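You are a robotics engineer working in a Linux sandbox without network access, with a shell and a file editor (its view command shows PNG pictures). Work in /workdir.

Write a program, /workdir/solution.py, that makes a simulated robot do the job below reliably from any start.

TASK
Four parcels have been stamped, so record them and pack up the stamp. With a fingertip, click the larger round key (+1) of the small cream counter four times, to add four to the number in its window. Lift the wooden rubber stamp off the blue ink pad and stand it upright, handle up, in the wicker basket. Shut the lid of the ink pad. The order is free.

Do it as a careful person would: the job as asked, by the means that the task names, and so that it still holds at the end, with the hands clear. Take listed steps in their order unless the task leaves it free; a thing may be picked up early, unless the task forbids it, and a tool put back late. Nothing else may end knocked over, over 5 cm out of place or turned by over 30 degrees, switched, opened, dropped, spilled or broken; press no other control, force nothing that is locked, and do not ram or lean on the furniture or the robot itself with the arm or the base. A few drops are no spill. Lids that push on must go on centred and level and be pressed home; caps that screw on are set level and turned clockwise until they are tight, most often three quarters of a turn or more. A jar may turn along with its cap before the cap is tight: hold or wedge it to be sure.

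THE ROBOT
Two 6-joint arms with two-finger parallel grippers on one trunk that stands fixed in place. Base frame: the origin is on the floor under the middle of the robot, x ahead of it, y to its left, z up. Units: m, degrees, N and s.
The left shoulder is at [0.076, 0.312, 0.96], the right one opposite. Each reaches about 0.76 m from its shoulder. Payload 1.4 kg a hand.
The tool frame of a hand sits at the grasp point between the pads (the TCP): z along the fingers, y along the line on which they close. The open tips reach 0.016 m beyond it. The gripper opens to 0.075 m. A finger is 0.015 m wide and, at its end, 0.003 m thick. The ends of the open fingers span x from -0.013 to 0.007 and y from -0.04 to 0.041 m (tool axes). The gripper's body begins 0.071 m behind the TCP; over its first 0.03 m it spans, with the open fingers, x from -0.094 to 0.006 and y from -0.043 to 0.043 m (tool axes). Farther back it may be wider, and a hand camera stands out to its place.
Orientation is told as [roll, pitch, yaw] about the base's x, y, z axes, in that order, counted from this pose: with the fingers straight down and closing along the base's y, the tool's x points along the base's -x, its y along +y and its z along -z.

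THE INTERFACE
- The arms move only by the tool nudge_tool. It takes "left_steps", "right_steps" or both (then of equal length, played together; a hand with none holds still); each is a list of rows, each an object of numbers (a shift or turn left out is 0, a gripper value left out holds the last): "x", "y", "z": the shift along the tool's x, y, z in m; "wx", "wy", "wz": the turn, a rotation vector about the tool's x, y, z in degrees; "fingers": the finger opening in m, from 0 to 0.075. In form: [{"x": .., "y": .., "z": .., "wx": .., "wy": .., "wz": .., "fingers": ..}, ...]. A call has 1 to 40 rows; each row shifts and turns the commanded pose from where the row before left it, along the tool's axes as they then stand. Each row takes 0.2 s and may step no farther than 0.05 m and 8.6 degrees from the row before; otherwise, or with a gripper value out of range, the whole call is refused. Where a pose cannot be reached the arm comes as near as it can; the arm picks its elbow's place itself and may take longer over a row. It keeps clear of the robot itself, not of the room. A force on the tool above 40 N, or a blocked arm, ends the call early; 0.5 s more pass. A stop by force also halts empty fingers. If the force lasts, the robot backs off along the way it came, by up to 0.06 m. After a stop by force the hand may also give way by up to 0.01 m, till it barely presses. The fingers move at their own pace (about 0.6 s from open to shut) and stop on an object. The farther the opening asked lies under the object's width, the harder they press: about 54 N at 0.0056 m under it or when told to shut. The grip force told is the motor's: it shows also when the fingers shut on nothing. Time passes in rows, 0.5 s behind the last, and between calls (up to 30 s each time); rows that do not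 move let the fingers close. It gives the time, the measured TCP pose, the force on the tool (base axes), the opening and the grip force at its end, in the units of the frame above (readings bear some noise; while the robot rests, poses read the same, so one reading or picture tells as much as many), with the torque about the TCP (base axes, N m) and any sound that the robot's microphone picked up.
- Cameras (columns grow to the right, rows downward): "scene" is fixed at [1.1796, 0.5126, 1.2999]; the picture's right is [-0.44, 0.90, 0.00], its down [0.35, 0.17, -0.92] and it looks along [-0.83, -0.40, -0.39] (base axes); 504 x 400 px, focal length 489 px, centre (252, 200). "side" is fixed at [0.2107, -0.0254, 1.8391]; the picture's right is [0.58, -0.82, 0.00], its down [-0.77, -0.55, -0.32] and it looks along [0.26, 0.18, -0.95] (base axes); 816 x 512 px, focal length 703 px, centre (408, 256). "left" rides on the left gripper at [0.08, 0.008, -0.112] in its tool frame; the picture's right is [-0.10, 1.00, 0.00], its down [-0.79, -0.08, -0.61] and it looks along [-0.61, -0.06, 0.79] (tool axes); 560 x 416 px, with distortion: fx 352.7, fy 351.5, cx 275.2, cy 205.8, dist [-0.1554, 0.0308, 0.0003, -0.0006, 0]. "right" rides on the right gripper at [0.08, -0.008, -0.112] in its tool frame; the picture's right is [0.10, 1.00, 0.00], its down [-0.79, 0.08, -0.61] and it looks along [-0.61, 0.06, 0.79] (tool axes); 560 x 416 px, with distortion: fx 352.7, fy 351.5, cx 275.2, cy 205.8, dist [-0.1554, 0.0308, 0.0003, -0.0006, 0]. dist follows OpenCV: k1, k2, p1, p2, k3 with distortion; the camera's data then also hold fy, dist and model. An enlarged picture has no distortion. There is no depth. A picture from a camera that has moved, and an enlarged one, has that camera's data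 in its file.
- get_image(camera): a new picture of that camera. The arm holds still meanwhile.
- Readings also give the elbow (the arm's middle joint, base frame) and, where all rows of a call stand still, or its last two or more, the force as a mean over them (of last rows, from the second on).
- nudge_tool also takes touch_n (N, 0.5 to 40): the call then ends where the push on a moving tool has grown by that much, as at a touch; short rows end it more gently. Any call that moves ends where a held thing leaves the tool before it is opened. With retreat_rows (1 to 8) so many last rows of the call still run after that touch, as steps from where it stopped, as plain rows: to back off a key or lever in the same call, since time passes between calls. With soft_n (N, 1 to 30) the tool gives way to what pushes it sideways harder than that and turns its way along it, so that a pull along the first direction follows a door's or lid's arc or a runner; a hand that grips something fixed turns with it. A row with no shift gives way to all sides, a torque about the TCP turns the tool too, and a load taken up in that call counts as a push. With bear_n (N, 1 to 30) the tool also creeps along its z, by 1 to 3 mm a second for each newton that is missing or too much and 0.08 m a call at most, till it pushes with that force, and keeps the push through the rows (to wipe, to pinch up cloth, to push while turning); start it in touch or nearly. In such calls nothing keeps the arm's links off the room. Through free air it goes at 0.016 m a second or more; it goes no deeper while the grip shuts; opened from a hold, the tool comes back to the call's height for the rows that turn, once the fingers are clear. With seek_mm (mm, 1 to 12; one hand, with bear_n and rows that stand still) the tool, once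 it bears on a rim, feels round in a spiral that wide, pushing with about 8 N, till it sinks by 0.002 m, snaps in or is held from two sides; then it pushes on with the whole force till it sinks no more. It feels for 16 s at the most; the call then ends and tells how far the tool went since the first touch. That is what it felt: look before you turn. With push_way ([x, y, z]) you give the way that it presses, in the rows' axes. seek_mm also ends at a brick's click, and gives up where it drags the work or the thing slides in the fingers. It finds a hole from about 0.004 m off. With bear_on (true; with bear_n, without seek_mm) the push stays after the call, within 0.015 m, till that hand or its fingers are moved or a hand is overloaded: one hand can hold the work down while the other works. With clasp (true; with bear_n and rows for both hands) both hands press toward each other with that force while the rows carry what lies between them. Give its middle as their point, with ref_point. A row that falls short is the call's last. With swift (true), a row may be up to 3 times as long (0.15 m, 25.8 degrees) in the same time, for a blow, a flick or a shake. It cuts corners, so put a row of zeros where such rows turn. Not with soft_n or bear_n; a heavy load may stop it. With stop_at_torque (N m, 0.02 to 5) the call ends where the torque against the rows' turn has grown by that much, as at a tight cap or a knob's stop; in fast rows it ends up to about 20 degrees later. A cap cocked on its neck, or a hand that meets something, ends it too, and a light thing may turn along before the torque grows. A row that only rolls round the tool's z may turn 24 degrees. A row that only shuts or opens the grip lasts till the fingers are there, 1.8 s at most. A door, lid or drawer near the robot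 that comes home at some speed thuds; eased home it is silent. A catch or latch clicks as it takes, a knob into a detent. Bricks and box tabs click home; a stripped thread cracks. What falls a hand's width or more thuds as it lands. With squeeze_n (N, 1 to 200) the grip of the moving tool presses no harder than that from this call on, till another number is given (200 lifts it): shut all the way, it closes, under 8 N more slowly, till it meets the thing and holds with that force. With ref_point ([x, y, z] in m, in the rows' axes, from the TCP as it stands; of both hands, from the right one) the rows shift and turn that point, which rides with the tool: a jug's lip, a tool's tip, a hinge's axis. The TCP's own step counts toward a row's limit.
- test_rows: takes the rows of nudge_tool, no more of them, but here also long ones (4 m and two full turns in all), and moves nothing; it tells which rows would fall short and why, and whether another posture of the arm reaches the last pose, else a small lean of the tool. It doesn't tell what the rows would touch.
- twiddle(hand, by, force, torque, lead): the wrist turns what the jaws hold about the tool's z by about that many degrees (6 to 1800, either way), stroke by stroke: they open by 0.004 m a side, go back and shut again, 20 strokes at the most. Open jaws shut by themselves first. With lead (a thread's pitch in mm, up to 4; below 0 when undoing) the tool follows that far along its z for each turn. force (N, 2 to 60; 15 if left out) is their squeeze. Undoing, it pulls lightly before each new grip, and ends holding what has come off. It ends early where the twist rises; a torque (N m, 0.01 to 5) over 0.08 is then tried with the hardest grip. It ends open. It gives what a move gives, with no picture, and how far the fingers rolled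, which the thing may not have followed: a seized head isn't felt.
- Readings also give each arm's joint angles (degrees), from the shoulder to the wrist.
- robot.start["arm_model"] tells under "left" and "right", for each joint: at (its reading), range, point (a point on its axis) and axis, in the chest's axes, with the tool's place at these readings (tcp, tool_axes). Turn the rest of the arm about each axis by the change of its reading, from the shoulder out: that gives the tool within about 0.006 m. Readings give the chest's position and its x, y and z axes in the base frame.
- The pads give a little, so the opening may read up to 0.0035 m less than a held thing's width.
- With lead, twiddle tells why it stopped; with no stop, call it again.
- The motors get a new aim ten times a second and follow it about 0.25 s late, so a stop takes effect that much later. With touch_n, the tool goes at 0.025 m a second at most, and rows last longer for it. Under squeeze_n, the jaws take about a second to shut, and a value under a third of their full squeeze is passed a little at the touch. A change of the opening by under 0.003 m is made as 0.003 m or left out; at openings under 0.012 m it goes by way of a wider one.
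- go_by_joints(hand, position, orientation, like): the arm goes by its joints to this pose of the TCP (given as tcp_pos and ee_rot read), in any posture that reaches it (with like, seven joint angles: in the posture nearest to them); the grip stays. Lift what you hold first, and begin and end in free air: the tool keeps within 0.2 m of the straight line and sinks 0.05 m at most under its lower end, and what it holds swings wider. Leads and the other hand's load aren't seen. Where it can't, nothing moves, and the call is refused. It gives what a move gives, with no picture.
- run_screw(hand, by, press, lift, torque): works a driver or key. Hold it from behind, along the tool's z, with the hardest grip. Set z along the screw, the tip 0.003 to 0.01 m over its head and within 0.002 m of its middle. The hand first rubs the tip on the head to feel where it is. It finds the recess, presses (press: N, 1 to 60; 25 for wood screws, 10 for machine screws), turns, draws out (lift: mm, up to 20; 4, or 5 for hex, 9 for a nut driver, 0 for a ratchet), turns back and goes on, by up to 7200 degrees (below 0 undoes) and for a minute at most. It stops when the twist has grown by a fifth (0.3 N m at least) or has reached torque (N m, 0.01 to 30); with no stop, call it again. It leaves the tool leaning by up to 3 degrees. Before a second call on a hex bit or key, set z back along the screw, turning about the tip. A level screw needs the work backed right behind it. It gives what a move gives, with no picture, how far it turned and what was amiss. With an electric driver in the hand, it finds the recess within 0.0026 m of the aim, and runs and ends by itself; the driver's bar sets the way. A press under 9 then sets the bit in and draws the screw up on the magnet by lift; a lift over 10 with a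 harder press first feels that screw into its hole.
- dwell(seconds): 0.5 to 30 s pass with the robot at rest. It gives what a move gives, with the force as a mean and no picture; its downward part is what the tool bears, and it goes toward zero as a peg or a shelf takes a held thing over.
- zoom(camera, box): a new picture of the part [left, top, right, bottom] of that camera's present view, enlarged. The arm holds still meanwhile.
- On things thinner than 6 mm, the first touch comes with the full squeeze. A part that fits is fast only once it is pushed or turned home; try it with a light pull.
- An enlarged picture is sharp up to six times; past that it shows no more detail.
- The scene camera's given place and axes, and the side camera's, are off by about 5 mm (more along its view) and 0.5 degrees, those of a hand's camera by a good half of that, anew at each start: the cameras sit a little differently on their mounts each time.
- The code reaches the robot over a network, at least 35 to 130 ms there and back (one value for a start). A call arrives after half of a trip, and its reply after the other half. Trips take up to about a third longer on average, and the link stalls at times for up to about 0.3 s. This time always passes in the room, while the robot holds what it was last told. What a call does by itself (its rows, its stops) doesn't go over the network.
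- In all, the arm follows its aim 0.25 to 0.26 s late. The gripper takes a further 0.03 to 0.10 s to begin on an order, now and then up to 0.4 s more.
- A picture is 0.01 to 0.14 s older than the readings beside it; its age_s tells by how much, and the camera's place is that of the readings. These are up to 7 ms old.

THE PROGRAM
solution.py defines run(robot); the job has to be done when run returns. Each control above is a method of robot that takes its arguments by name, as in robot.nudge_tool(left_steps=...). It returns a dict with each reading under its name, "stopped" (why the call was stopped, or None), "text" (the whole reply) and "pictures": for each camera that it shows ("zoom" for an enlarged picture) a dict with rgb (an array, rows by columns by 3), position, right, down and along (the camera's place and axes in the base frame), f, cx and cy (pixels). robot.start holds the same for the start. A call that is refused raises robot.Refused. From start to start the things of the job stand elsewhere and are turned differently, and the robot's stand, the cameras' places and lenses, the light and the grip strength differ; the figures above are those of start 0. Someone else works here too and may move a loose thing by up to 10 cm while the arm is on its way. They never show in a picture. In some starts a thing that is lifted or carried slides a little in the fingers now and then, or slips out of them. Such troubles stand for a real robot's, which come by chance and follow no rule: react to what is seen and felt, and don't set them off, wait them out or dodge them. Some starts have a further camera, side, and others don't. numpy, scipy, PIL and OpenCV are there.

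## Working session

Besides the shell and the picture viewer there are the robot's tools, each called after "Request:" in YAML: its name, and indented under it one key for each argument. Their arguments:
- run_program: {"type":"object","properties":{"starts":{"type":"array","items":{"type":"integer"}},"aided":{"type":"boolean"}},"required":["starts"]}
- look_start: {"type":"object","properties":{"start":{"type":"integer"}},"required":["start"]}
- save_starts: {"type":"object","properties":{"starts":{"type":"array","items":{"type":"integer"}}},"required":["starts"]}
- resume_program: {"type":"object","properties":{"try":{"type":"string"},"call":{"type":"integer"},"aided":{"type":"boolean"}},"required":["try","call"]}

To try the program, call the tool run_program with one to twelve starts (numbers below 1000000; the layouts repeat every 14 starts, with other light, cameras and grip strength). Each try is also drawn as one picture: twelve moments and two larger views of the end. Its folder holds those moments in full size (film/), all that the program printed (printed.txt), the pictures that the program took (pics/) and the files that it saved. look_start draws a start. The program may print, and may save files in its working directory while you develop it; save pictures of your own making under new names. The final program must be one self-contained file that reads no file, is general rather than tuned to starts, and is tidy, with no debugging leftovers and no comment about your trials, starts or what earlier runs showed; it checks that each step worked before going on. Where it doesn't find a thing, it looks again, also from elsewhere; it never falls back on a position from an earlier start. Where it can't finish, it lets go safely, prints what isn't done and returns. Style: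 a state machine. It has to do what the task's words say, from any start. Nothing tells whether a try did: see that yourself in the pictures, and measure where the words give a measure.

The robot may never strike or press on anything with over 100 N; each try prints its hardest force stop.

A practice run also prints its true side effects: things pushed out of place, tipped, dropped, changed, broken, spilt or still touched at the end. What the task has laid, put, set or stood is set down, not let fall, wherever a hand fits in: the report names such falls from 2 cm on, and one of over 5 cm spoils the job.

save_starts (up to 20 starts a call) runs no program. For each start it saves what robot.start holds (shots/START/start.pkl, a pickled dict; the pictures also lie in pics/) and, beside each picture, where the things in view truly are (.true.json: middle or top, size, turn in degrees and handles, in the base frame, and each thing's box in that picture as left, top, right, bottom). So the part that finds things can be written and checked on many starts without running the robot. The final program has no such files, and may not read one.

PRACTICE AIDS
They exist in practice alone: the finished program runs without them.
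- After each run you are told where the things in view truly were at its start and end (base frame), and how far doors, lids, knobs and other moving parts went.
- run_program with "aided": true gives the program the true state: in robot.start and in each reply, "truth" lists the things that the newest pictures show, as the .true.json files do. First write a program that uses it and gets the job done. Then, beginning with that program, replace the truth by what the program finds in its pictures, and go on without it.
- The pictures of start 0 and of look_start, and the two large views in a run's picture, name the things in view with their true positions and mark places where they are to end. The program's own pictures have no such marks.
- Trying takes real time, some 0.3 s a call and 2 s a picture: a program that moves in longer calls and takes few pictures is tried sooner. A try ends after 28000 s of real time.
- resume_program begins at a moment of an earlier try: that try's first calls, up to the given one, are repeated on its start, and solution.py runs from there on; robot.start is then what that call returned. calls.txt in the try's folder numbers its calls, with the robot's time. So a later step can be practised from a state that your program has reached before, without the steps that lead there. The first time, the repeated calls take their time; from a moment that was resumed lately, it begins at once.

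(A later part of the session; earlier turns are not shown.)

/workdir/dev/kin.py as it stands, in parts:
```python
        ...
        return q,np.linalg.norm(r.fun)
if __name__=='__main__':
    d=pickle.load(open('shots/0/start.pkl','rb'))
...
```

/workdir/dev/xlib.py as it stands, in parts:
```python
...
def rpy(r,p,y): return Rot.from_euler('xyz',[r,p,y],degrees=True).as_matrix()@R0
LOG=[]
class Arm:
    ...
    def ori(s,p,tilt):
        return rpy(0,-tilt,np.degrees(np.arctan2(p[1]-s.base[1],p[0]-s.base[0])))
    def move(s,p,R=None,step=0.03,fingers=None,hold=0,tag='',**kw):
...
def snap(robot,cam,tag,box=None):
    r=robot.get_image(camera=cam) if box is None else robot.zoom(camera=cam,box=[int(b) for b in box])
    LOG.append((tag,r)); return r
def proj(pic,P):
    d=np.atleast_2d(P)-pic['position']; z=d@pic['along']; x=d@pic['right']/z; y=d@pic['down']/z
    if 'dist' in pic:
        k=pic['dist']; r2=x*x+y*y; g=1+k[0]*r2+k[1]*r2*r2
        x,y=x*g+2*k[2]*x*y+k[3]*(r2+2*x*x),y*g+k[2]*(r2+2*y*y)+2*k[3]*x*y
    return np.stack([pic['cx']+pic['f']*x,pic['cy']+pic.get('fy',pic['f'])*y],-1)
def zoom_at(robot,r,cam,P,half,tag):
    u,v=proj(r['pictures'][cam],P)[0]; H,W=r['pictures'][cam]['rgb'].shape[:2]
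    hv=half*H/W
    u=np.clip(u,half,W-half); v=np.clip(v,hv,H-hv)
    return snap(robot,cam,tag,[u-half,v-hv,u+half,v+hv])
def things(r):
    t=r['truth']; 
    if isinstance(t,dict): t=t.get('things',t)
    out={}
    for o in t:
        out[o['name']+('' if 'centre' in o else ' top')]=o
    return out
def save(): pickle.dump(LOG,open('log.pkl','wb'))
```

```bash
cd /workdir; ls runs/003_start3 runs/003_start3/pics | head -60; head -c 3000 runs/003_start3/printed.txt | tail -c 1500; cat > dev/sheet.py <<'EOF'
import sys,pickle,numpy as np,cv2
def sheet(ims,cols,out,h=None):
    H=max(i.shape[0] for i in ims); W=max(i.shape[1] for i in ims)
    ims=[np.pad(i,((0,H-i.shape[0]),(0,W-i.shape[1]),(0,0))) for i in ims]
    while len(ims)%cols: ims.append(np.zeros_like(ims[0]))
    cv2.imwrite(out,np.vstack([np.hstack(ims[i:i+cols]) for i in range(0,len(ims),cols)]))
def lab(rgb,t,sc=1):
    im=np.ascontiguousarray(rgb[:,:,::-1]).copy()
    if sc!=1: im=cv2.resize(im,None,fx=sc,fy=sc,interpolation=cv2.INTER_AREA if sc<1 else cv2.INTER_CUBIC)
    cv2.putText(im,t,(4,16),0,0.55,(0,255,0),2); return im
if __name__=='__main__':
    L=pickle.load(open(sys.argv[1]+'/log.pkl','rb')); cols=int(sys.argv[2]); sc=float(sys.argv[3]); tags=sys.argv[4:]
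    ims=[]
    for t,r in L:
        if 'pictures' in r and r['pictures'] and any(t==g or (g.endswith('*') and t.startswith(g[:-1])) for g in tags):
            for c,p in r['pictures'].items(): ims.append(lab(p['rgb'],t+' '+c,sc))
    print(len(ims)); sheet(ims,cols,'tmp/s.png')
EOF
python3 dev/sheet.py runs/003_start3 3 1 'key*'
```

```text
runs/003_start3:
calls.txt
film
film.png
log.pkl
pics
printed.txt
solution.py

runs/003_start3/pics:
000_left.json
000_left.png
000_right.json
000_right.png
000_scene.json
000_scene.png
000_side.json
000_side.png
002_left.json
002_left.png
003_zoom.json
003_zoom.png
005_left.json
005_left.png
006_zoom.json
006_zoom.png
009_left.json
009_left.png
010_zoom.json
010_zoom.png
011_scene.json
011_scene.png
012_zoom.json
012_zoom.png
013_side.json
013_side.png
014_zoom.json
014_zoom.png
018_right.json
018_right.png
019_zoom.json
019_zoom.png
021_right.json
021_right.png
022_zoom.json
022_zoom.png
024_right.json
024_right.png
025_zoom.json
025_zoom.png
026_scene.json
026_scene.png
027_zoom.json
027_zoom.png
030_right.json
030_right.png
95 ] err mm [-3.5  1.1  2.2] rot err [-0.2  0.5 -0.1] F [-7.8, 2.3, -3.1] gap 0.0 stop None {}
t: 3.1
left_tcp_pos: [0.4385, 0.2091, 0.9522]
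left_ee_rot: [-0.3, -14.6, -13.6]
left_contact_force: [-7.8, 2.3, -3.1]
left_wrist_torque: [-0.08, 0.03, -0.01]
left_finger_gap: 0.0
left_gripper_force: 41.5
left_joint angles: [13.4, 22.1, 0.0, 83.7, 59.6, 89.7, -0.2]
left_elbow: [0.1761, 0.2721, 1.2049]
right_tcp_pos: [0.2549, -0.0945, 1.0273]
right_ee_rot: [0.5, 0.3, 0.4]
right_contact_force: [0.8, 0.0, 0.0]
right_wrist_torque: [-0.02, 0.01, 0.0]
right_finger_gap: 0.075
right_gripper_force: 0.0
right_joint angles: [40.5, 10.3, 0.0, 82.5, 87.1, 89.5, 40.1]
right_elbow: [0.111, -0.256, 1.2201]
left joints allow a turn about the tool's z of: [120.0, -120.0]
chest position: [-0.0001, -0.0001, 0.96]
chest axes: [[1.0, 0.0, 0.0], [0.0, 1.0, 0.0], [0.0, 0.0, 1.0]]
dict_keys(['stopped', 'text', 't', 'left_tcp_pos', 'left_ee_rot', 'left_contact_force', 'left_wrist_torque', 'left_finger_gap', 'left_gripper_force', 'left_joint angles', 'left_elbow', 'right_tcp_pos', 'right_ee_rot', 'right_contact_force', 'right_wrist_torque', 'right_finger_gap', 'right_gripper_force', 'right_joint angles', 'right_elbow', "left joints allow a turn about the tool's z of", 'chest position', 'chest axes', 'truth', 'pictures'])
taken
1.82 times; it has an f, cx and cy of its own
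{'position': array([0.338 , 0.2424, 1.0401]), 'right': array([0.3262, 0.9451, 0.0202]), 'down': array([ 0.5717, -0.2143,  0.792 ]), 'along':6
```

View /workdir/tmp/s.png

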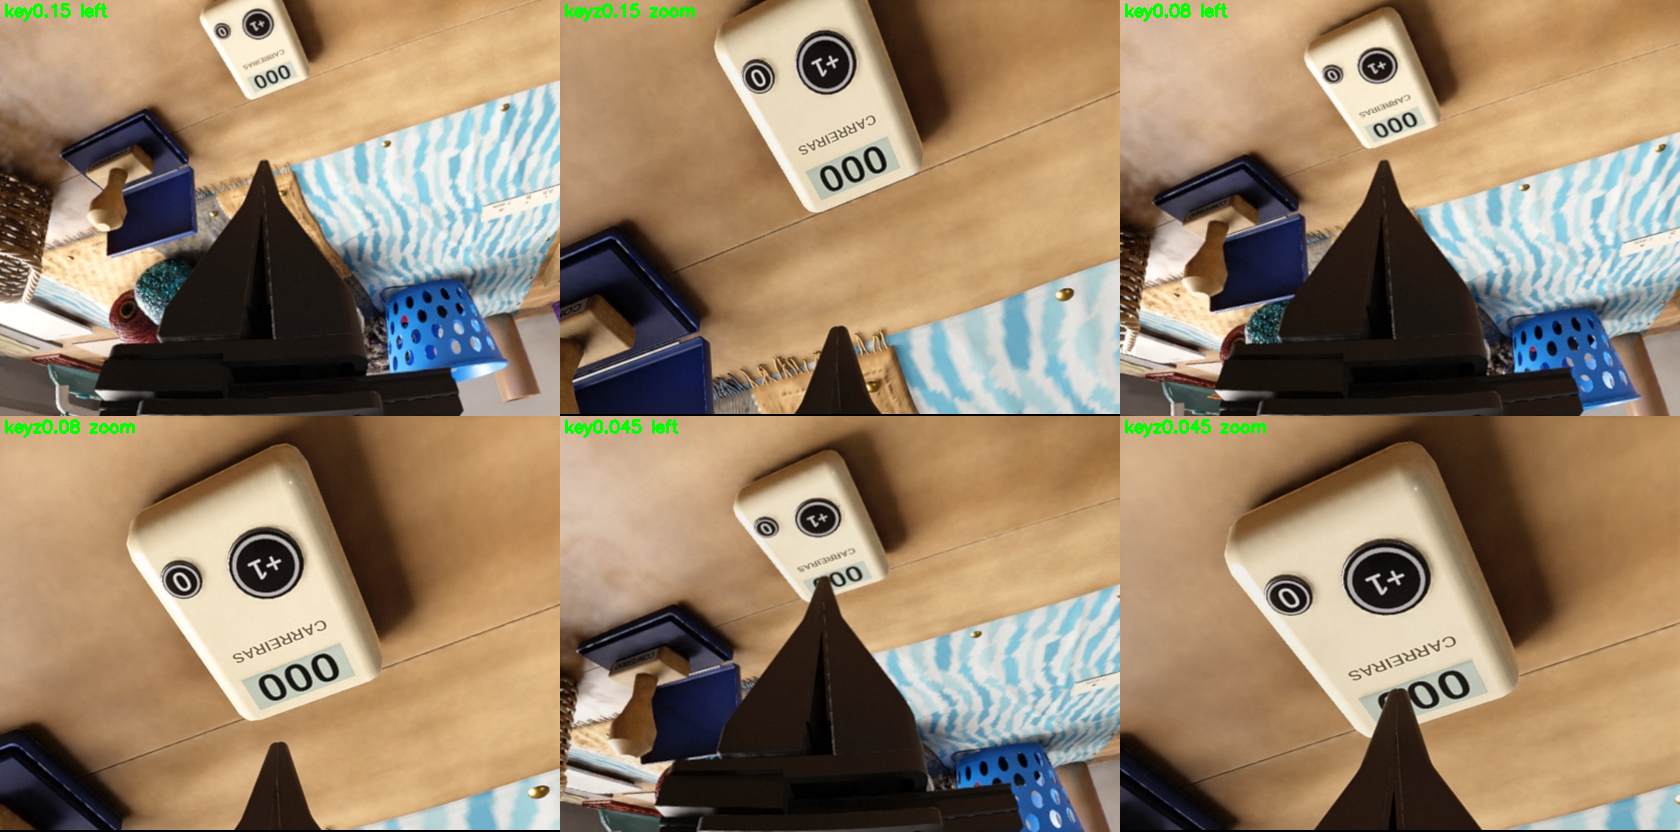

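```bash
cd /workdir; python3 dev/sheet.py runs/003_start3 3 1 'st0*' 'stz*' scenez2 scenez bk; cat runs/003_start3/calls.txt | head -12 | cut -c1-200
```

```text
9
1 3.1 s nudge_tool
2 3.3 s get_image
3 3.4 s zoom
4 4.7 s nudge_tool
5 4.8 s get_image
6 5.0 s zoom
7 6.0 s nudge_tool
8 6.2 s get_image
9 6.3 s zoom
10 6.5 s get_image
11 6.6 s zoom
12 6.7 s get_image
```

View /workdir/tmp/s.png

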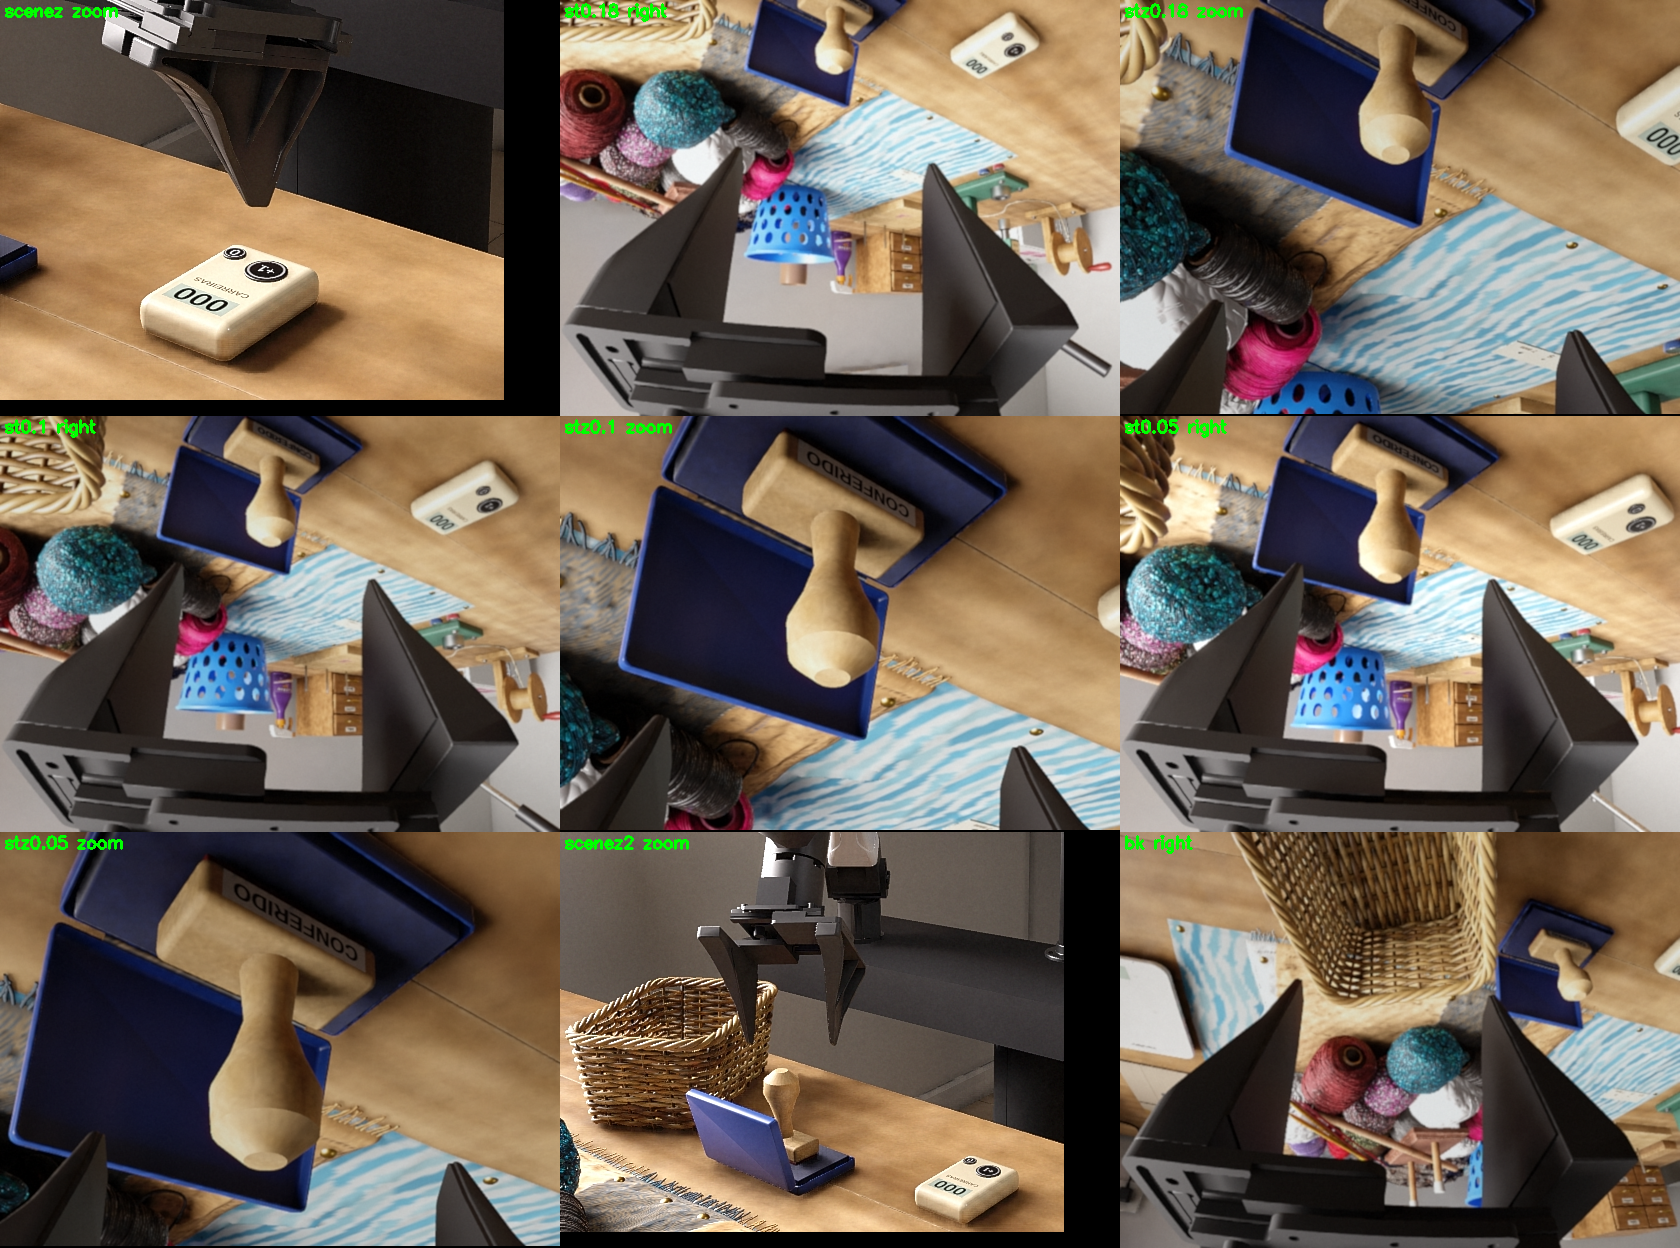

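```bash
cd /workdir; cat > dev/geo.py <<'EOF'
import pickle,numpy as np,cv2
from scipy.spatial.transform import Rotation as Rot
from scipy.optimize import least_squares
from scipy import ndimage as ndi
import sys; sys.path.insert(0,'dev')
from xlib import proj,rpy
def moved(pic,x,pivot=None):
    R=Rot.from_rotvec(x[3:6]).as_matrix(); q=dict(pic)
    pivot=pic['position'] if pivot is None else pivot
    q['position']=pivot+R@(pic['position']-pivot)+x[:3]
    for k in ('right','down','along'): q[k]=R@pic[k]
    return q
def rectify(pic,c,z,half,res):
    n=int(2*half/res); g=(np.arange(n)-n/2+.5)*res
    X=c[0]-g[:,None]+0*g[None]; Y=c[1]-g[None]+0*g[:,None]
    uv=proj(pic,np.stack([X.ravel(),Y.ravel(),np.full(X.size,z)],1)).reshape(n,n,2).astype(np.float32)-0.5
    return cv2.remap(pic['rgb'],uv[...,0],uv[...,1],cv2.INTER_CUBIC)
def search(img,uv,nrm,rad,sign):
    t=np.arange(-rad,rad+.01,.5); P=uv[:,None]+nrm[:,None]*t[None,:,None]-0.5
    v=ndi.map_coordinates(img,[P[...,1],P[...,0]],order=1,mode='nearest')
    g=ndi.gaussian_filter1d(v,1.5,axis=1,order=1)
    g=np.abs(g) if sign==0 else g*sign
    i=np.clip(g.argmax(1),1,len(t)-2); r=np.arange(len(i))
    a,b,c=g[r,i-1],g[r,i],g[r,i+1]
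    off=np.clip(0.5*(a-c)/np.minimum(a-2*b+c,-1e-9),-1,1)
    return uv+nrm*(t[i]+off*.5)[:,None], b
EOF
cat > dev/g1.py <<'EOF'
from geo import *
L=dict(pickle.load(open('runs/003_start3/log.pkl','rb')))
key=np.array([.442,.208,.801])
for tag in ('key0.15','key0.08','key0.045'):
    print(tag,proj(L[tag]['pictures']['left'],key))
ims=[]
for tag in ('keyz0.15','keyz0.08','keyz0.045','scenez'):
    ims.append(rectify(L[tag]['pictures']['zoom'],(.46,.2),.8,.07,.0003)[:,:,::-1])
    for P in ((.442,.208),(.436,.184),(.42,.172),(.5,.228),(.42,.228),(.5,.172)):
        ims[-1]=np.ascontiguousarray(ims[-1]); cv2.drawMarker(ims[-1],(int((.2-P[1]+.07)/.0003),int((.46-P[0]+.07)/.0003)),(0,255,0))
cv2.imwrite('tmp/s.png',np.hstack(ims))
# camera mount as given
for s in range(4):
    d=pickle.load(open(f'shots/{s}/start.pkl','rb'))
    for h in ('left','right'):
        R=rpy(*d[h+'_ee_rot']); p=d['pictures'][h]
        print(s,h,(R.T@(p['position']-d[h+'_tcp_pos'])).round(4),(R.T@p['along']).round(3),(R.T@p['right']).round(3))
EOF
PYTHONPATH=dev python3 dev/g1.py
```

```text
Traceback (most recent call last):
  File "/workdir/dev/g1.py", line 1, in <module>
    from geo import *
  File "/workdir/dev/geo.py", line 1, in <module>
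    import pickle,numpy as np,cv2
ModuleNotFoundError: No module named 'cv2'
```

View /workdir/tmp/s.png

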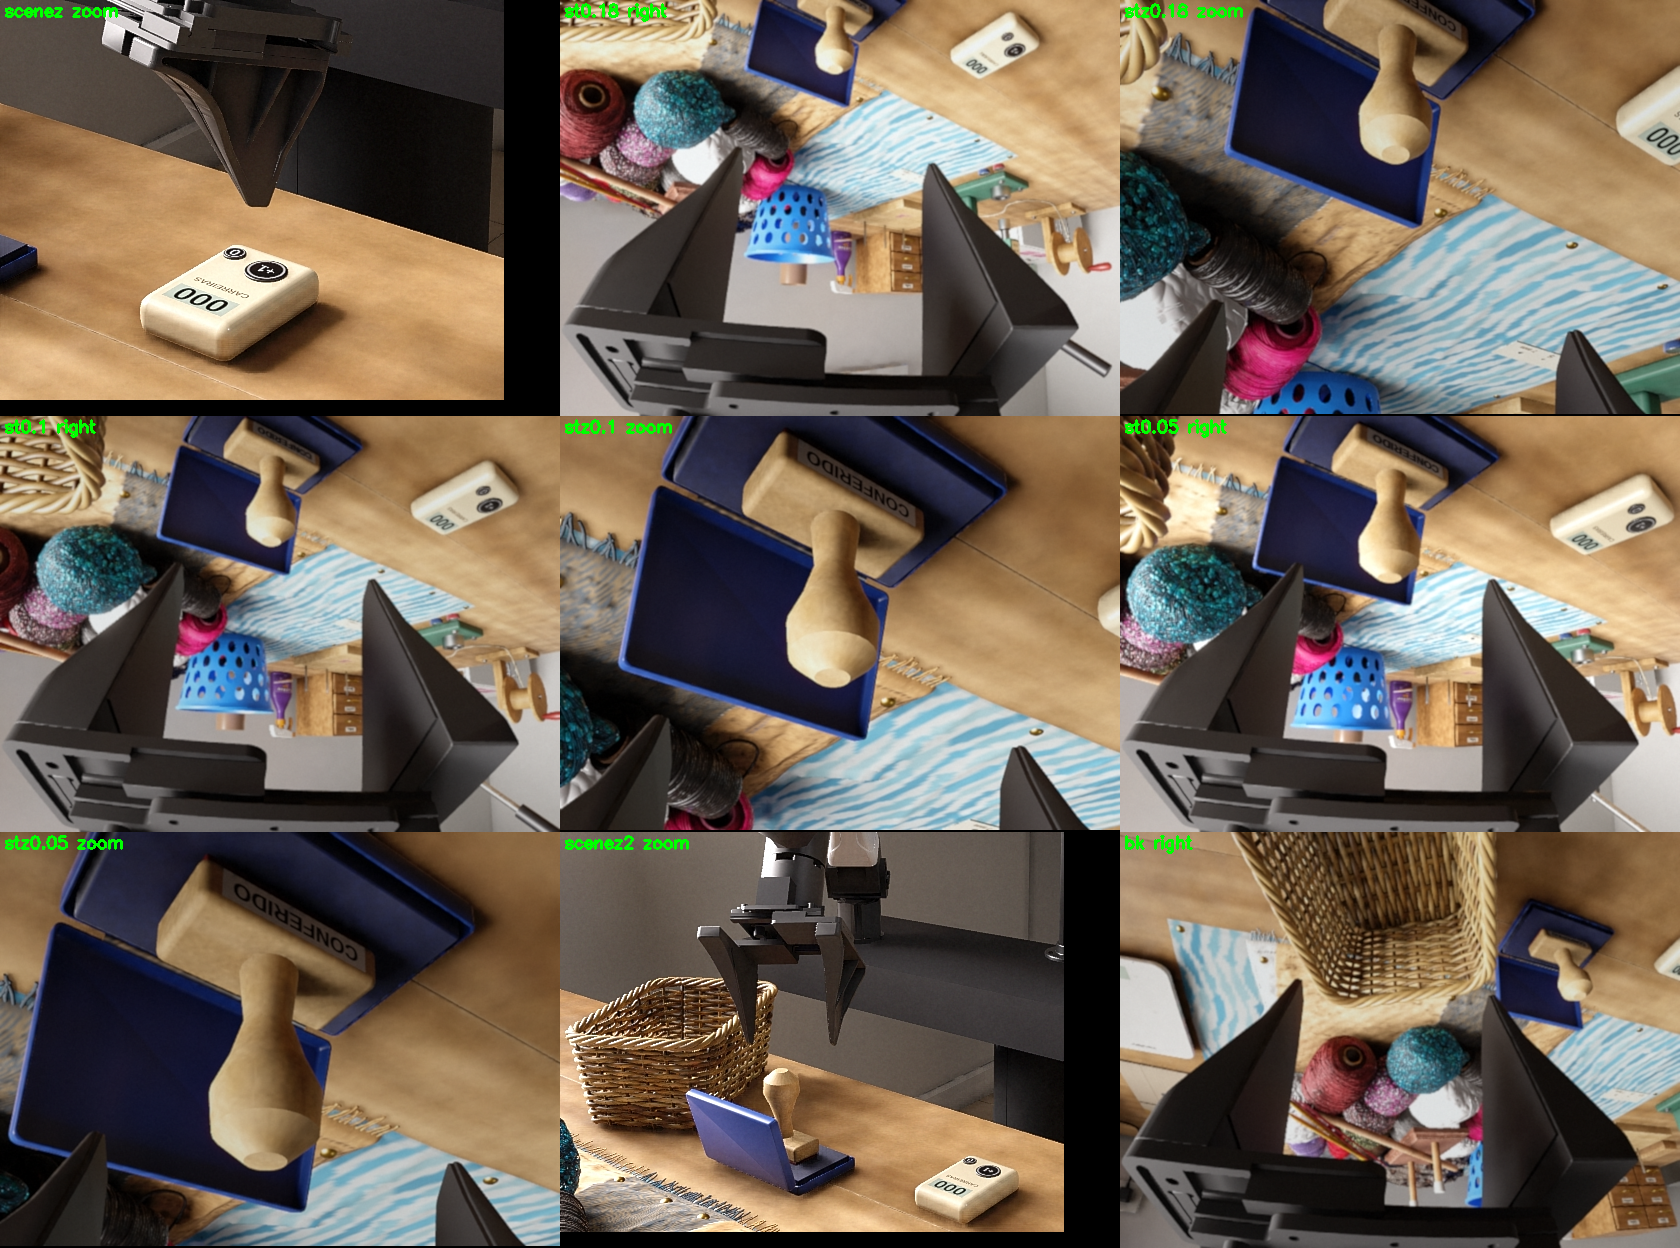

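View /workdir/tmp/s.png

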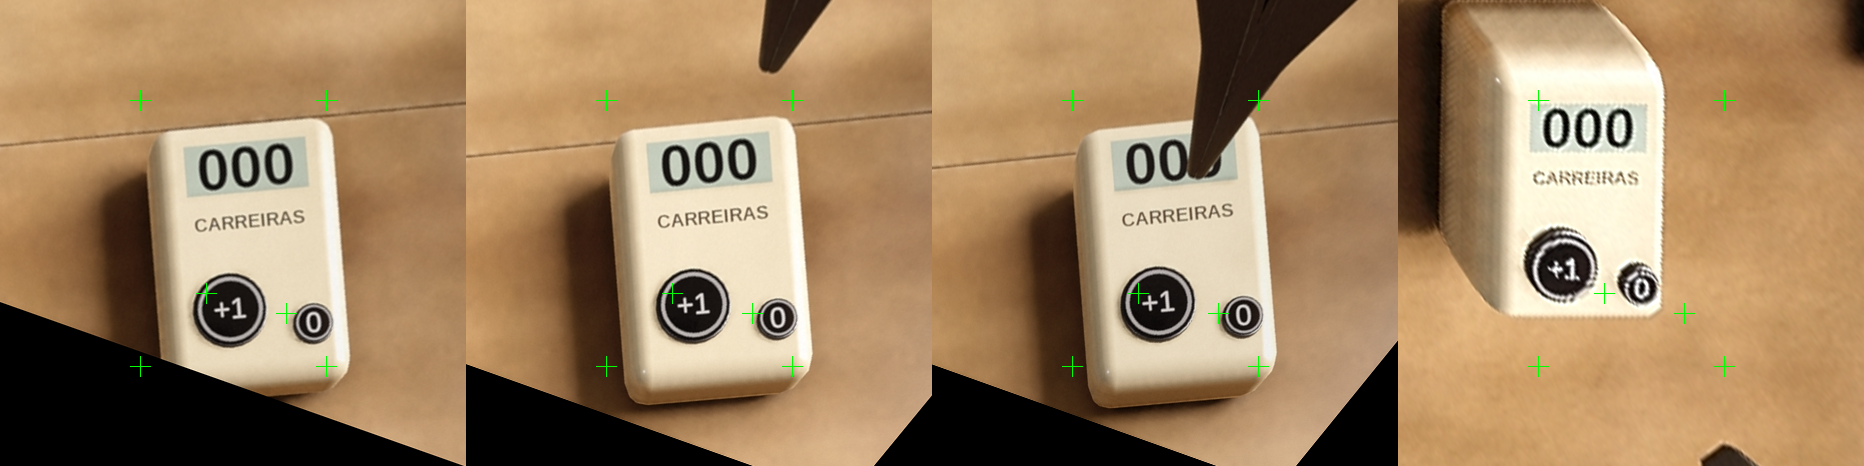

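```bash
cd /workdir; cat > dev/g2.py <<'EOF'
from geo import *
from sheet import *
L=dict(pickle.load(open('runs/003_start3/log.pkl','rb')))
c=np.array([.509,.03,.78])
# hand-picked corners, pad frame (x toward hinge)
def lidpt(a,y,n,ang=105.1):
    t=np.radians(ang); u=np.array([-np.cos(t),0,np.sin(t)]); w=np.array([np.sin(t),0,np.cos(t)])
    return c+[.036,0,.009]+a*u+n*w+[0,y,0]
ims=[]
for tag in ('stz0.1','stz0.05','keyz0.045','scenez2','sidez'):
    p=L[tag]['pictures']['zoom']; im=lab(p['rgb'],tag)
    def poly(P,col): cv2.polylines(im,[((proj(p,np.array(P))-.5)*16).astype(np.int32)],True,col,1,cv2.LINE_AA,4)
    for z in (0,.012): poly([c+[sx*.035,sy*.055,z] for sx,sy in((1,1),(1,-1),(-1,-1),(-1,1))],(0,255,0))
    for n in (0,.009): poly([lidpt(a,y,n) for a,y in((0,.056),(0,-.056),(.072,-.056),(.072,.056))],(0,255,255))
    for z in (.012,.03): poly([c+[sx*.016,sy*.031,z] for sx,sy in((1,1),(1,-1),(-1,-1),(-1,1))],(0,0,255))
    for z,r in ((.09,.005),(.08,.014)): poly([c+[r*np.cos(a),r*np.sin(a),z] for a in np.arange(24)*np.pi/12],(255,0,255))
    if tag!='keyz0.045': ims.append(im)
sheet(ims,2,'tmp/s.png')
EOF
python3 dev/g2.py
```

```text
(no output)
```

View /workdir/tmp/s.png

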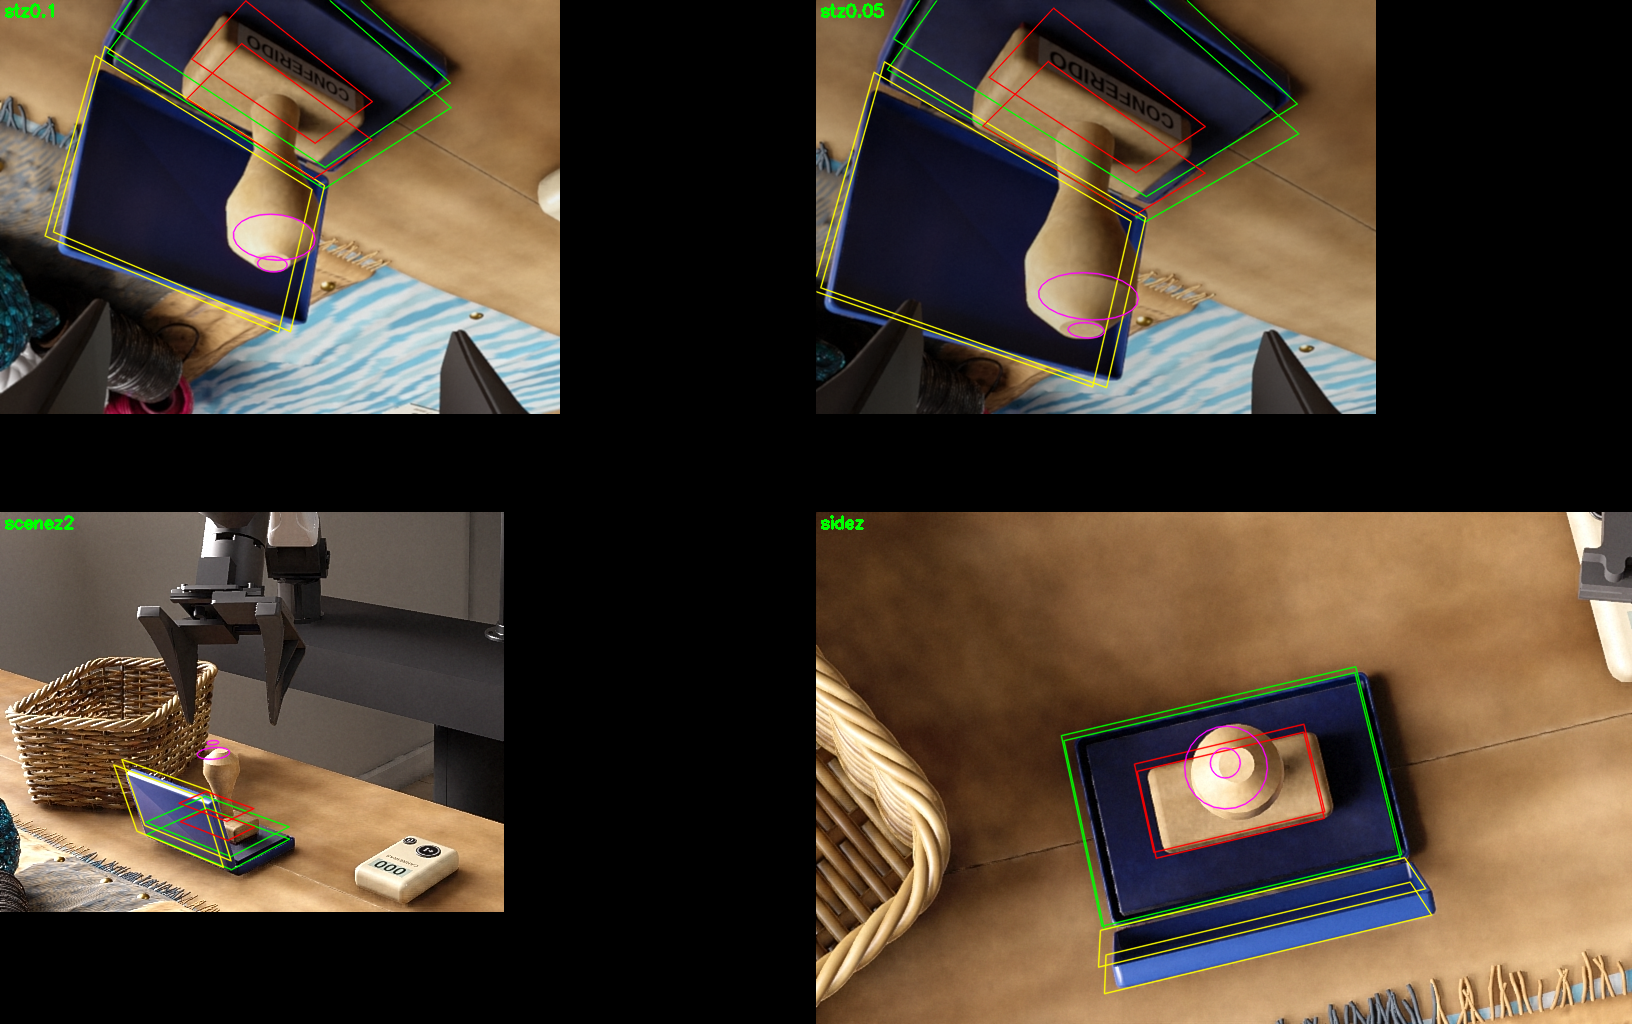

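```bash
cd /workdir; cat >> dev/xlib.py <<'EOF'
def settle(A,p,R=None,tol=0.0015,n=4,tag='',**kw):
    p=np.array(p,float)
    A.move(p+getattr(A,'off',0),R,tag=tag,**kw)
    for i in range(n):
        e=p-A.p
        if np.linalg.norm(e)<tol: break
        A.move(A.cp+e,tag=tag+' fix')
    A.off=A.cp-p
def extra(r):
    return [l for l in r['text'].split('\n') if not l.startswith(('left','right','chest','t:'))]
def tru(robot,names,cam='side'):
    r=snap(robot,cam,'tru'); T=things(r)
    print('   truth',[(n,{k:v for k,v in T[n].items() if k in('centre','now','tilt','yaw')}) for n in names if n in T])
    return r
EOF
cat > dev/x2.py <<'EOF'
def run(robot):
    try: go(robot)
    finally: save()
def go(robot):
    LOG.append(('start',robot.start))
    T=things(robot.start); S=robot.start
    key=np.array(T['row key of the counter']['handles'][0])+[-.003,-.006,0]; st=np.array(T['rubber stamp']['handles'][0]); bk=np.array(T['work basket top']['top'])
    L=Arm(robot,'left'); Rr=Arm(robot,'right')
    zoom_at(robot,S,'scene',st-[0,0,.025],42,'stamp6')
    zoom_at(robot,S,'side',st-[0,0,.025],68,'stamp6side')
    R=L.ori(key,15); tip=R@np.array([-.003,0,.016])
    L.move(key-tip+[0,0,.08],R,tag='above')
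    snap(robot,'left','open'); snap(robot,'left','openz',[130,60,410,268])
    L.move(L.cp,fingers=0.0,tag='shut',squeeze_n=10)
    snap(robot,'left','tip6',[217,125,310,194])
    settle(L,key-tip+[0,0,.015],tag='hover')
    zoom_at(robot,S,'scene',key+[0,0,.02],42,'hover6')
    snap(robot,'left','hoverz',[170,80,357,219])
    top=L.cp.copy()
    for i in range(10):
        r=L.move(L.cp-[0,0,.003],tag=f'down{i}',hold=2); print(extra(r))
        if 'click' in r['text']: break
    zoom_at(robot,S,'scene',key+[0,0,.02],42,'press6')
    r=snap(robot,'left','pressz',[170,80,357,219]); print(things(r).get('row key of the counter'))
    low=L.cp.copy()
    for i in range(10):
        r=L.move(top+[0,0,.06],tag='up'); print(extra(r))
        snap(robot,'left',f'dig{i+1}',[170,50,357,189])
        r=L.move(top,tag='hover')
        if i<3:
            r=L.move(low-[0,0,.02],tag='touch',touch_n=4+2*i,step=.005); print(extra(r))
            r=snap(robot,'left',f'touchz{i}',[170,80,357,219]); print(things(r).get('row key of the counter',{}).get('now'))
            L.cp=L.p.copy(); L.cR=L.R.copy(); L.move(L.cp+[0,0,.03],R,tag='lift'); L.move(top+[0,0,.02],R)
        else:
            r=L.move(low-[0,0,.004],tag='press',step=.006); print(extra(r))
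    L.move(top+[0,0,.06],tag='up')
    L.move(key+[-0.1,0.15,0.2],R,tag='away')
    R=Rr.ori(st,30); st=st+[0,.002,.002]
    Rr.move(st-R[:,2]*.15,R,tag='pre')
    settle(Rr,st-R[:,2]*.04,tag='pre2')
    settle(Rr,st,tag='at',step=.01)
    snap(robot,'right','at'); zoom_at(robot,S,'scene',st,60,'at_s')
    Rr.move(Rr.cp,fingers=0.0,tag='grip',squeeze_n=30)
    snap(robot,'right','grip'); zoom_at(robot,S,'scene',st,60,'grip_s'); tru(robot,['rubber stamp'],'scene')
    Rr.move(Rr.cp+[-.02,-.01,.05],tag='lift',step=.015)
    snap(robot,'right','lift'); zoom_at(robot,S,'scene',st+[0,0,.03],60,'lift_s'); tru(robot,['rubber stamp'],'scene')
    Rr.move([Rr.cp[0]-.03,Rr.cp[1]-.02,.985],tag='lift2',step=.02)
    R=Rr.ori(bk,30)
    settle(Rr,[bk[0],bk[1],.985],R,tag='over',tol=.004)
    snap(robot,'right','over'); tru(robot,['rubber stamp'],'scene')
    Rr.move(Rr.cp-[0,0,.1],tag='in',step=.02)
    for i in range(14):
        r=Rr.move(Rr.cp-[0,0,.004],tag=f'dn{i}',hold=2)
        r=tru(robot,['rubber stamp'],'right')
        if Rr.p[2]-Rr.cp[2]>.014: break
    snap(robot,'right','set'); zoom_at(robot,S,'scene',bk+[0,0,.1],100,'set_s')
    r=Rr.move(Rr.cp,fingers=0.055,tag='open'); print(extra(r))
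    Rr.move(Rr.cp+[0,0,.02]-R[:,2]*.03,tag='out'); Rr.move(Rr.cp+[0,0,.1],tag='out2')
    snap(robot,'right','after'); tru(robot,['rubber stamp','work basket'],'right')
    pv=np.array(T['lid of the ink pad']['pivot'])
    R=Rr.ori(pv,35); tip=R@np.array([0,0,.016])
    Rr.move(pv+[.045,0,.14]-tip,R,fingers=0.0,tag='lid0')
    settle(Rr,pv+[.045,0,.055]-tip,tag='lid1',tol=.003)
    for i,a in enumerate(range(120,-1,-10)):
        t=np.radians(a); P=pv+.062*np.array([-np.cos(t),0,np.sin(t)])+.009*np.array([np.sin(t),0,np.cos(t)])
        r=Rr.move(P-tip,tag=f'arc{a}',step=.01); print(extra(r))
        r=zoom_at(robot,S,'scene',pv+[-.02,0,.05],70,f'arc{a}'); print('   lid',things(r).get('lid of the ink pad',{}).get('now'))
    Rr.move(Rr.cp+[0,0,.12],tag='off')
    tru(robot,['lid of the ink pad','ink pad'],'scene')
    snap(robot,'right','shut')
EOF
cat dev/xlib.py dev/x2.py > solution.py
```

```text
(no output)
```

Request:
run_program:
  starts: [3]
  aided: true

```text
start 3: the program ran to its end; ended at 138 s after 164 calls; force stops 0; side effects: none; picture: runs/004_start3/film.png
truly, at the start (base frame, m): row key of the counter middle [0.442, 0.208, 0.8], slid to -0.0 (shut 0.0, open 0.002); rubber stamp middle [0.509, 0.03, 0.831], turned -90.0 degrees; work basket top [0.462, -0.176, 0.788], turned -152.0 degrees; lid of the ink pad middle [0.56, 0.03, 0.822], turned to 105.1 degrees (shut 0.0, open 180.0); work basket middle [0.462, -0.176, 0.83], turned -152.0 degrees; ink pad middle [0.509, 0.03, 0.786], turned -90.0 degrees; zero key of the counter middle [0.436, 0.184, 0.8], slid to -0.0 (shut 0.0, open 0.002); lever of the button press middle [0.643, 0.582, 1.087], turned to -0.0 degrees (shut 0.0, open 62.0); row counter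 middle [0.46, 0.2, 0.79], turned -90.0 degrees
truly, at the end (base frame, m): row key of the counter middle [0.437, 0.209, 0.8], slid to -0.0 (shut 0.0, open 0.002); rubber stamp middle [0.47, -0.178, 0.827], turned -106.0 degrees; work basket top [0.462, -0.176, 0.788], turned -152.0 degrees; lid of the ink pad middle [0.573, 0.033, 0.81], turned to 135.1 degrees (shut 0.0, open 180.0); ink pad middle [0.507, 0.032, 0.786], turned -89.0 degrees; work basket middle [0.462, -0.176, 0.83], turned -152.0 degrees; zero key of the counter middle [0.431, 0.185, 0.8], slid to -0.0 (shut 0.0, open 0.002); row counter middle [0.455, 0.201, 0.79], turned -90.0 degrees; ball of ladder ribbon middle [0.713, -0.046, 0.833], turned 75.0 degrees; spool of waxed cord middle [0.745, 0.056, 0.815], turned 153.0 degrees; slack turn of waxed cord middle [0.736, 0.105, 0.798]; ball of ladder ribbon middle [0.793, -0.077, 0.832], turned 80.0 degrees; wrapped ball of striped viscose middle [0.806, 0.014, 0.835], turned 73.0 degrees; roll of cotton twine middle [0.786, -0.163, 0.836], turned 79.0 degrees; lever of the button press middle [0.643, 0.582, 1.087], turned to -0.0 degrees (shut 0.0, open 62.0); white peg cap middle [0.863, 0.022, 0.965], turned -88.0 degrees
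truly, parts that move: row key of the counter slides from 0 (shut) to 2 (open) mm: -0 at the start, -0 to 1.3 on the way, -0 at the end; lid of the ink pad turns from 0 (shut) to 180 (open) degrees: 105.1 at the start, 105.1 to 135.1 on the way, 135.1 at the end; zero key of the counter slides from 0 (shut) to 2 (open) mm: -0 at the start, -0 to -0 on the way, -0 at the end; lever of the button press turns from 0 (shut) to 62 (open) degrees: -0 at the start, -0 to -0 on the way, -0 at the end; ram of the button press slides from 0 (shut) to 48 (open) mm: 0 at the start, 0 to 0 on the way, 0 at the end
 -1.6] F [-9.2, -6.3, 0.2] gap 0.0 stop None {}
lid1 fix right t 121.2 cmd [0.594  0.0463 0.8479] err mm [-12.  -21.    7.3] rot err [ 0.1 -0.1 -1.6] F [-7.8, -5.7, 0.4] gap 0.0 stop None {}
arc120 right t 122.4 cmd [0.5762 0.0248 0.8513] err mm [-13.6 -19.2  -3.2] rot err [-0.6  0.7 -1.9] F [9.7, 7.0, 0.1] gap 0.0 stop None {}
[]
   lid 135.1
arc110 right t 123.6 cmd [0.5671 0.0248 0.8573] err mm [-14.  -21.3  -4.8] rot err [-0.8  1.  -1.7] F [8.7, 4.4, -0.1] gap 0.0 stop None {}
[]
   lid 135.1
arc100 right t 124.9 cmd [0.557  0.0248 0.8616] err mm [-14.3 -21.6  -5.6] rot err [-0.8  1.3 -1.6] F [1.1, -0.4, -0.8] gap 0.0 stop None {}
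[]
   lid 135.1
arc90 right t 126.0 cmd [0.5464 0.0248 0.8641] err mm [-14.  -19.8  -4.7] rot err [-0.5  1.2 -1.4] F [8.7, 5.1, -0.7] gap 0.0 stop None {}
[]
   lid 135.1
arc80 right t 127.2 cmd [0.5355 0.0248 0.8647] err mm [-13.1 -19.3  -4.4] rot err [-0.5  1.2 -1.4] F [9.2, 5.0, -0.1] gap 0.0 stop None {}
[]
   lid 135.1
arc70 right t 128.4 cmd [0.5247 0.0248 0.8634] err mm [-13.5 -19.2  -4.2] rot err [-0.5  1.2 -1.4] F [6.1, 4.2, -0.1] gap 0.0 stop None {}
[]
   lid 135.1
arc60 right t 129.5 cmd [0.5142 0.0248 0.8603] err mm [-13.4 -18.9  -3.7] rot err [-0.6  1.2 -1.3] F [4.9, 3.8, 0.5] gap 0.0 stop None {}
[]
   lid 135.1
arc50 right t 130.7 cmd [0.5045 0.0248 0.8554] err mm [-12.8 -18.5  -2.9] rot err [-0.6  1.2 -1.4] F [4.4, 2.7, -0.8] gap 0.0 stop None {}
[]
   lid 135.1
arc40 right t 131.9 cmd [0.4957 0.0248 0.8489] err mm [-13.  -18.1  -3.5] rot err [-0.6  1.3 -1.4] F [4.3, 2.8, -1.1] gap 0.0 stop None {}
[]
   lid 135.1
arc30 right t 133.1 cmd [0.4882 0.0248 0.8409] err mm [-12.7 -18.2  -3.4] rot err [-0.6  1.3 -1.4] F [6.2, 3.2, -1.0] gap 0.0 stop None {}
[]
   lid 135.1
arc20 right t 134.3 cmd [0.4822 0.0248 0.8318] err mm [-12.8 -18.1  -2.5] rot err [-0.5  1.1 -1.4] F [5.1, 2.5, -1.0] gap 0.0 stop None {}
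[]
   lid 135.1
arc10 right t 135.4 cmd [0.4779 0.0248 0.8217] err mm [-12.3 -18.2   0.2] rot err [-0.4  0.9 -1.4] F [4.7, 2.2, -0.8] gap 0.0 stop None {}
[]
   lid 135.1
arc0 right t 136.6 cmd [0.4754 0.0248 0.8111] err mm [-10.7 -16.4   6.6] rot err [ 0.1  0.3 -1.4] F [2.6, 0.9, 1.2] gap 0.0 stop None {}
[]
   lid 135.1
off right t 138.1 cmd [0.4754 0.0248 0.9311] err mm [-13.8 -19.   -6.1] rot err [-0.6  1.3 -1.3] F [-2.5, -2.1, -3.1] gap 0.0 stop None {}
   truth [('lid of the ink pad', {'centre': [0.573, 0.033, 0.81], 'now': 135.1}), ('ink pad', {'centre': [0.507, 0.032, 0.786], 'yaw': -89.0, 'tilt': 0})]
```

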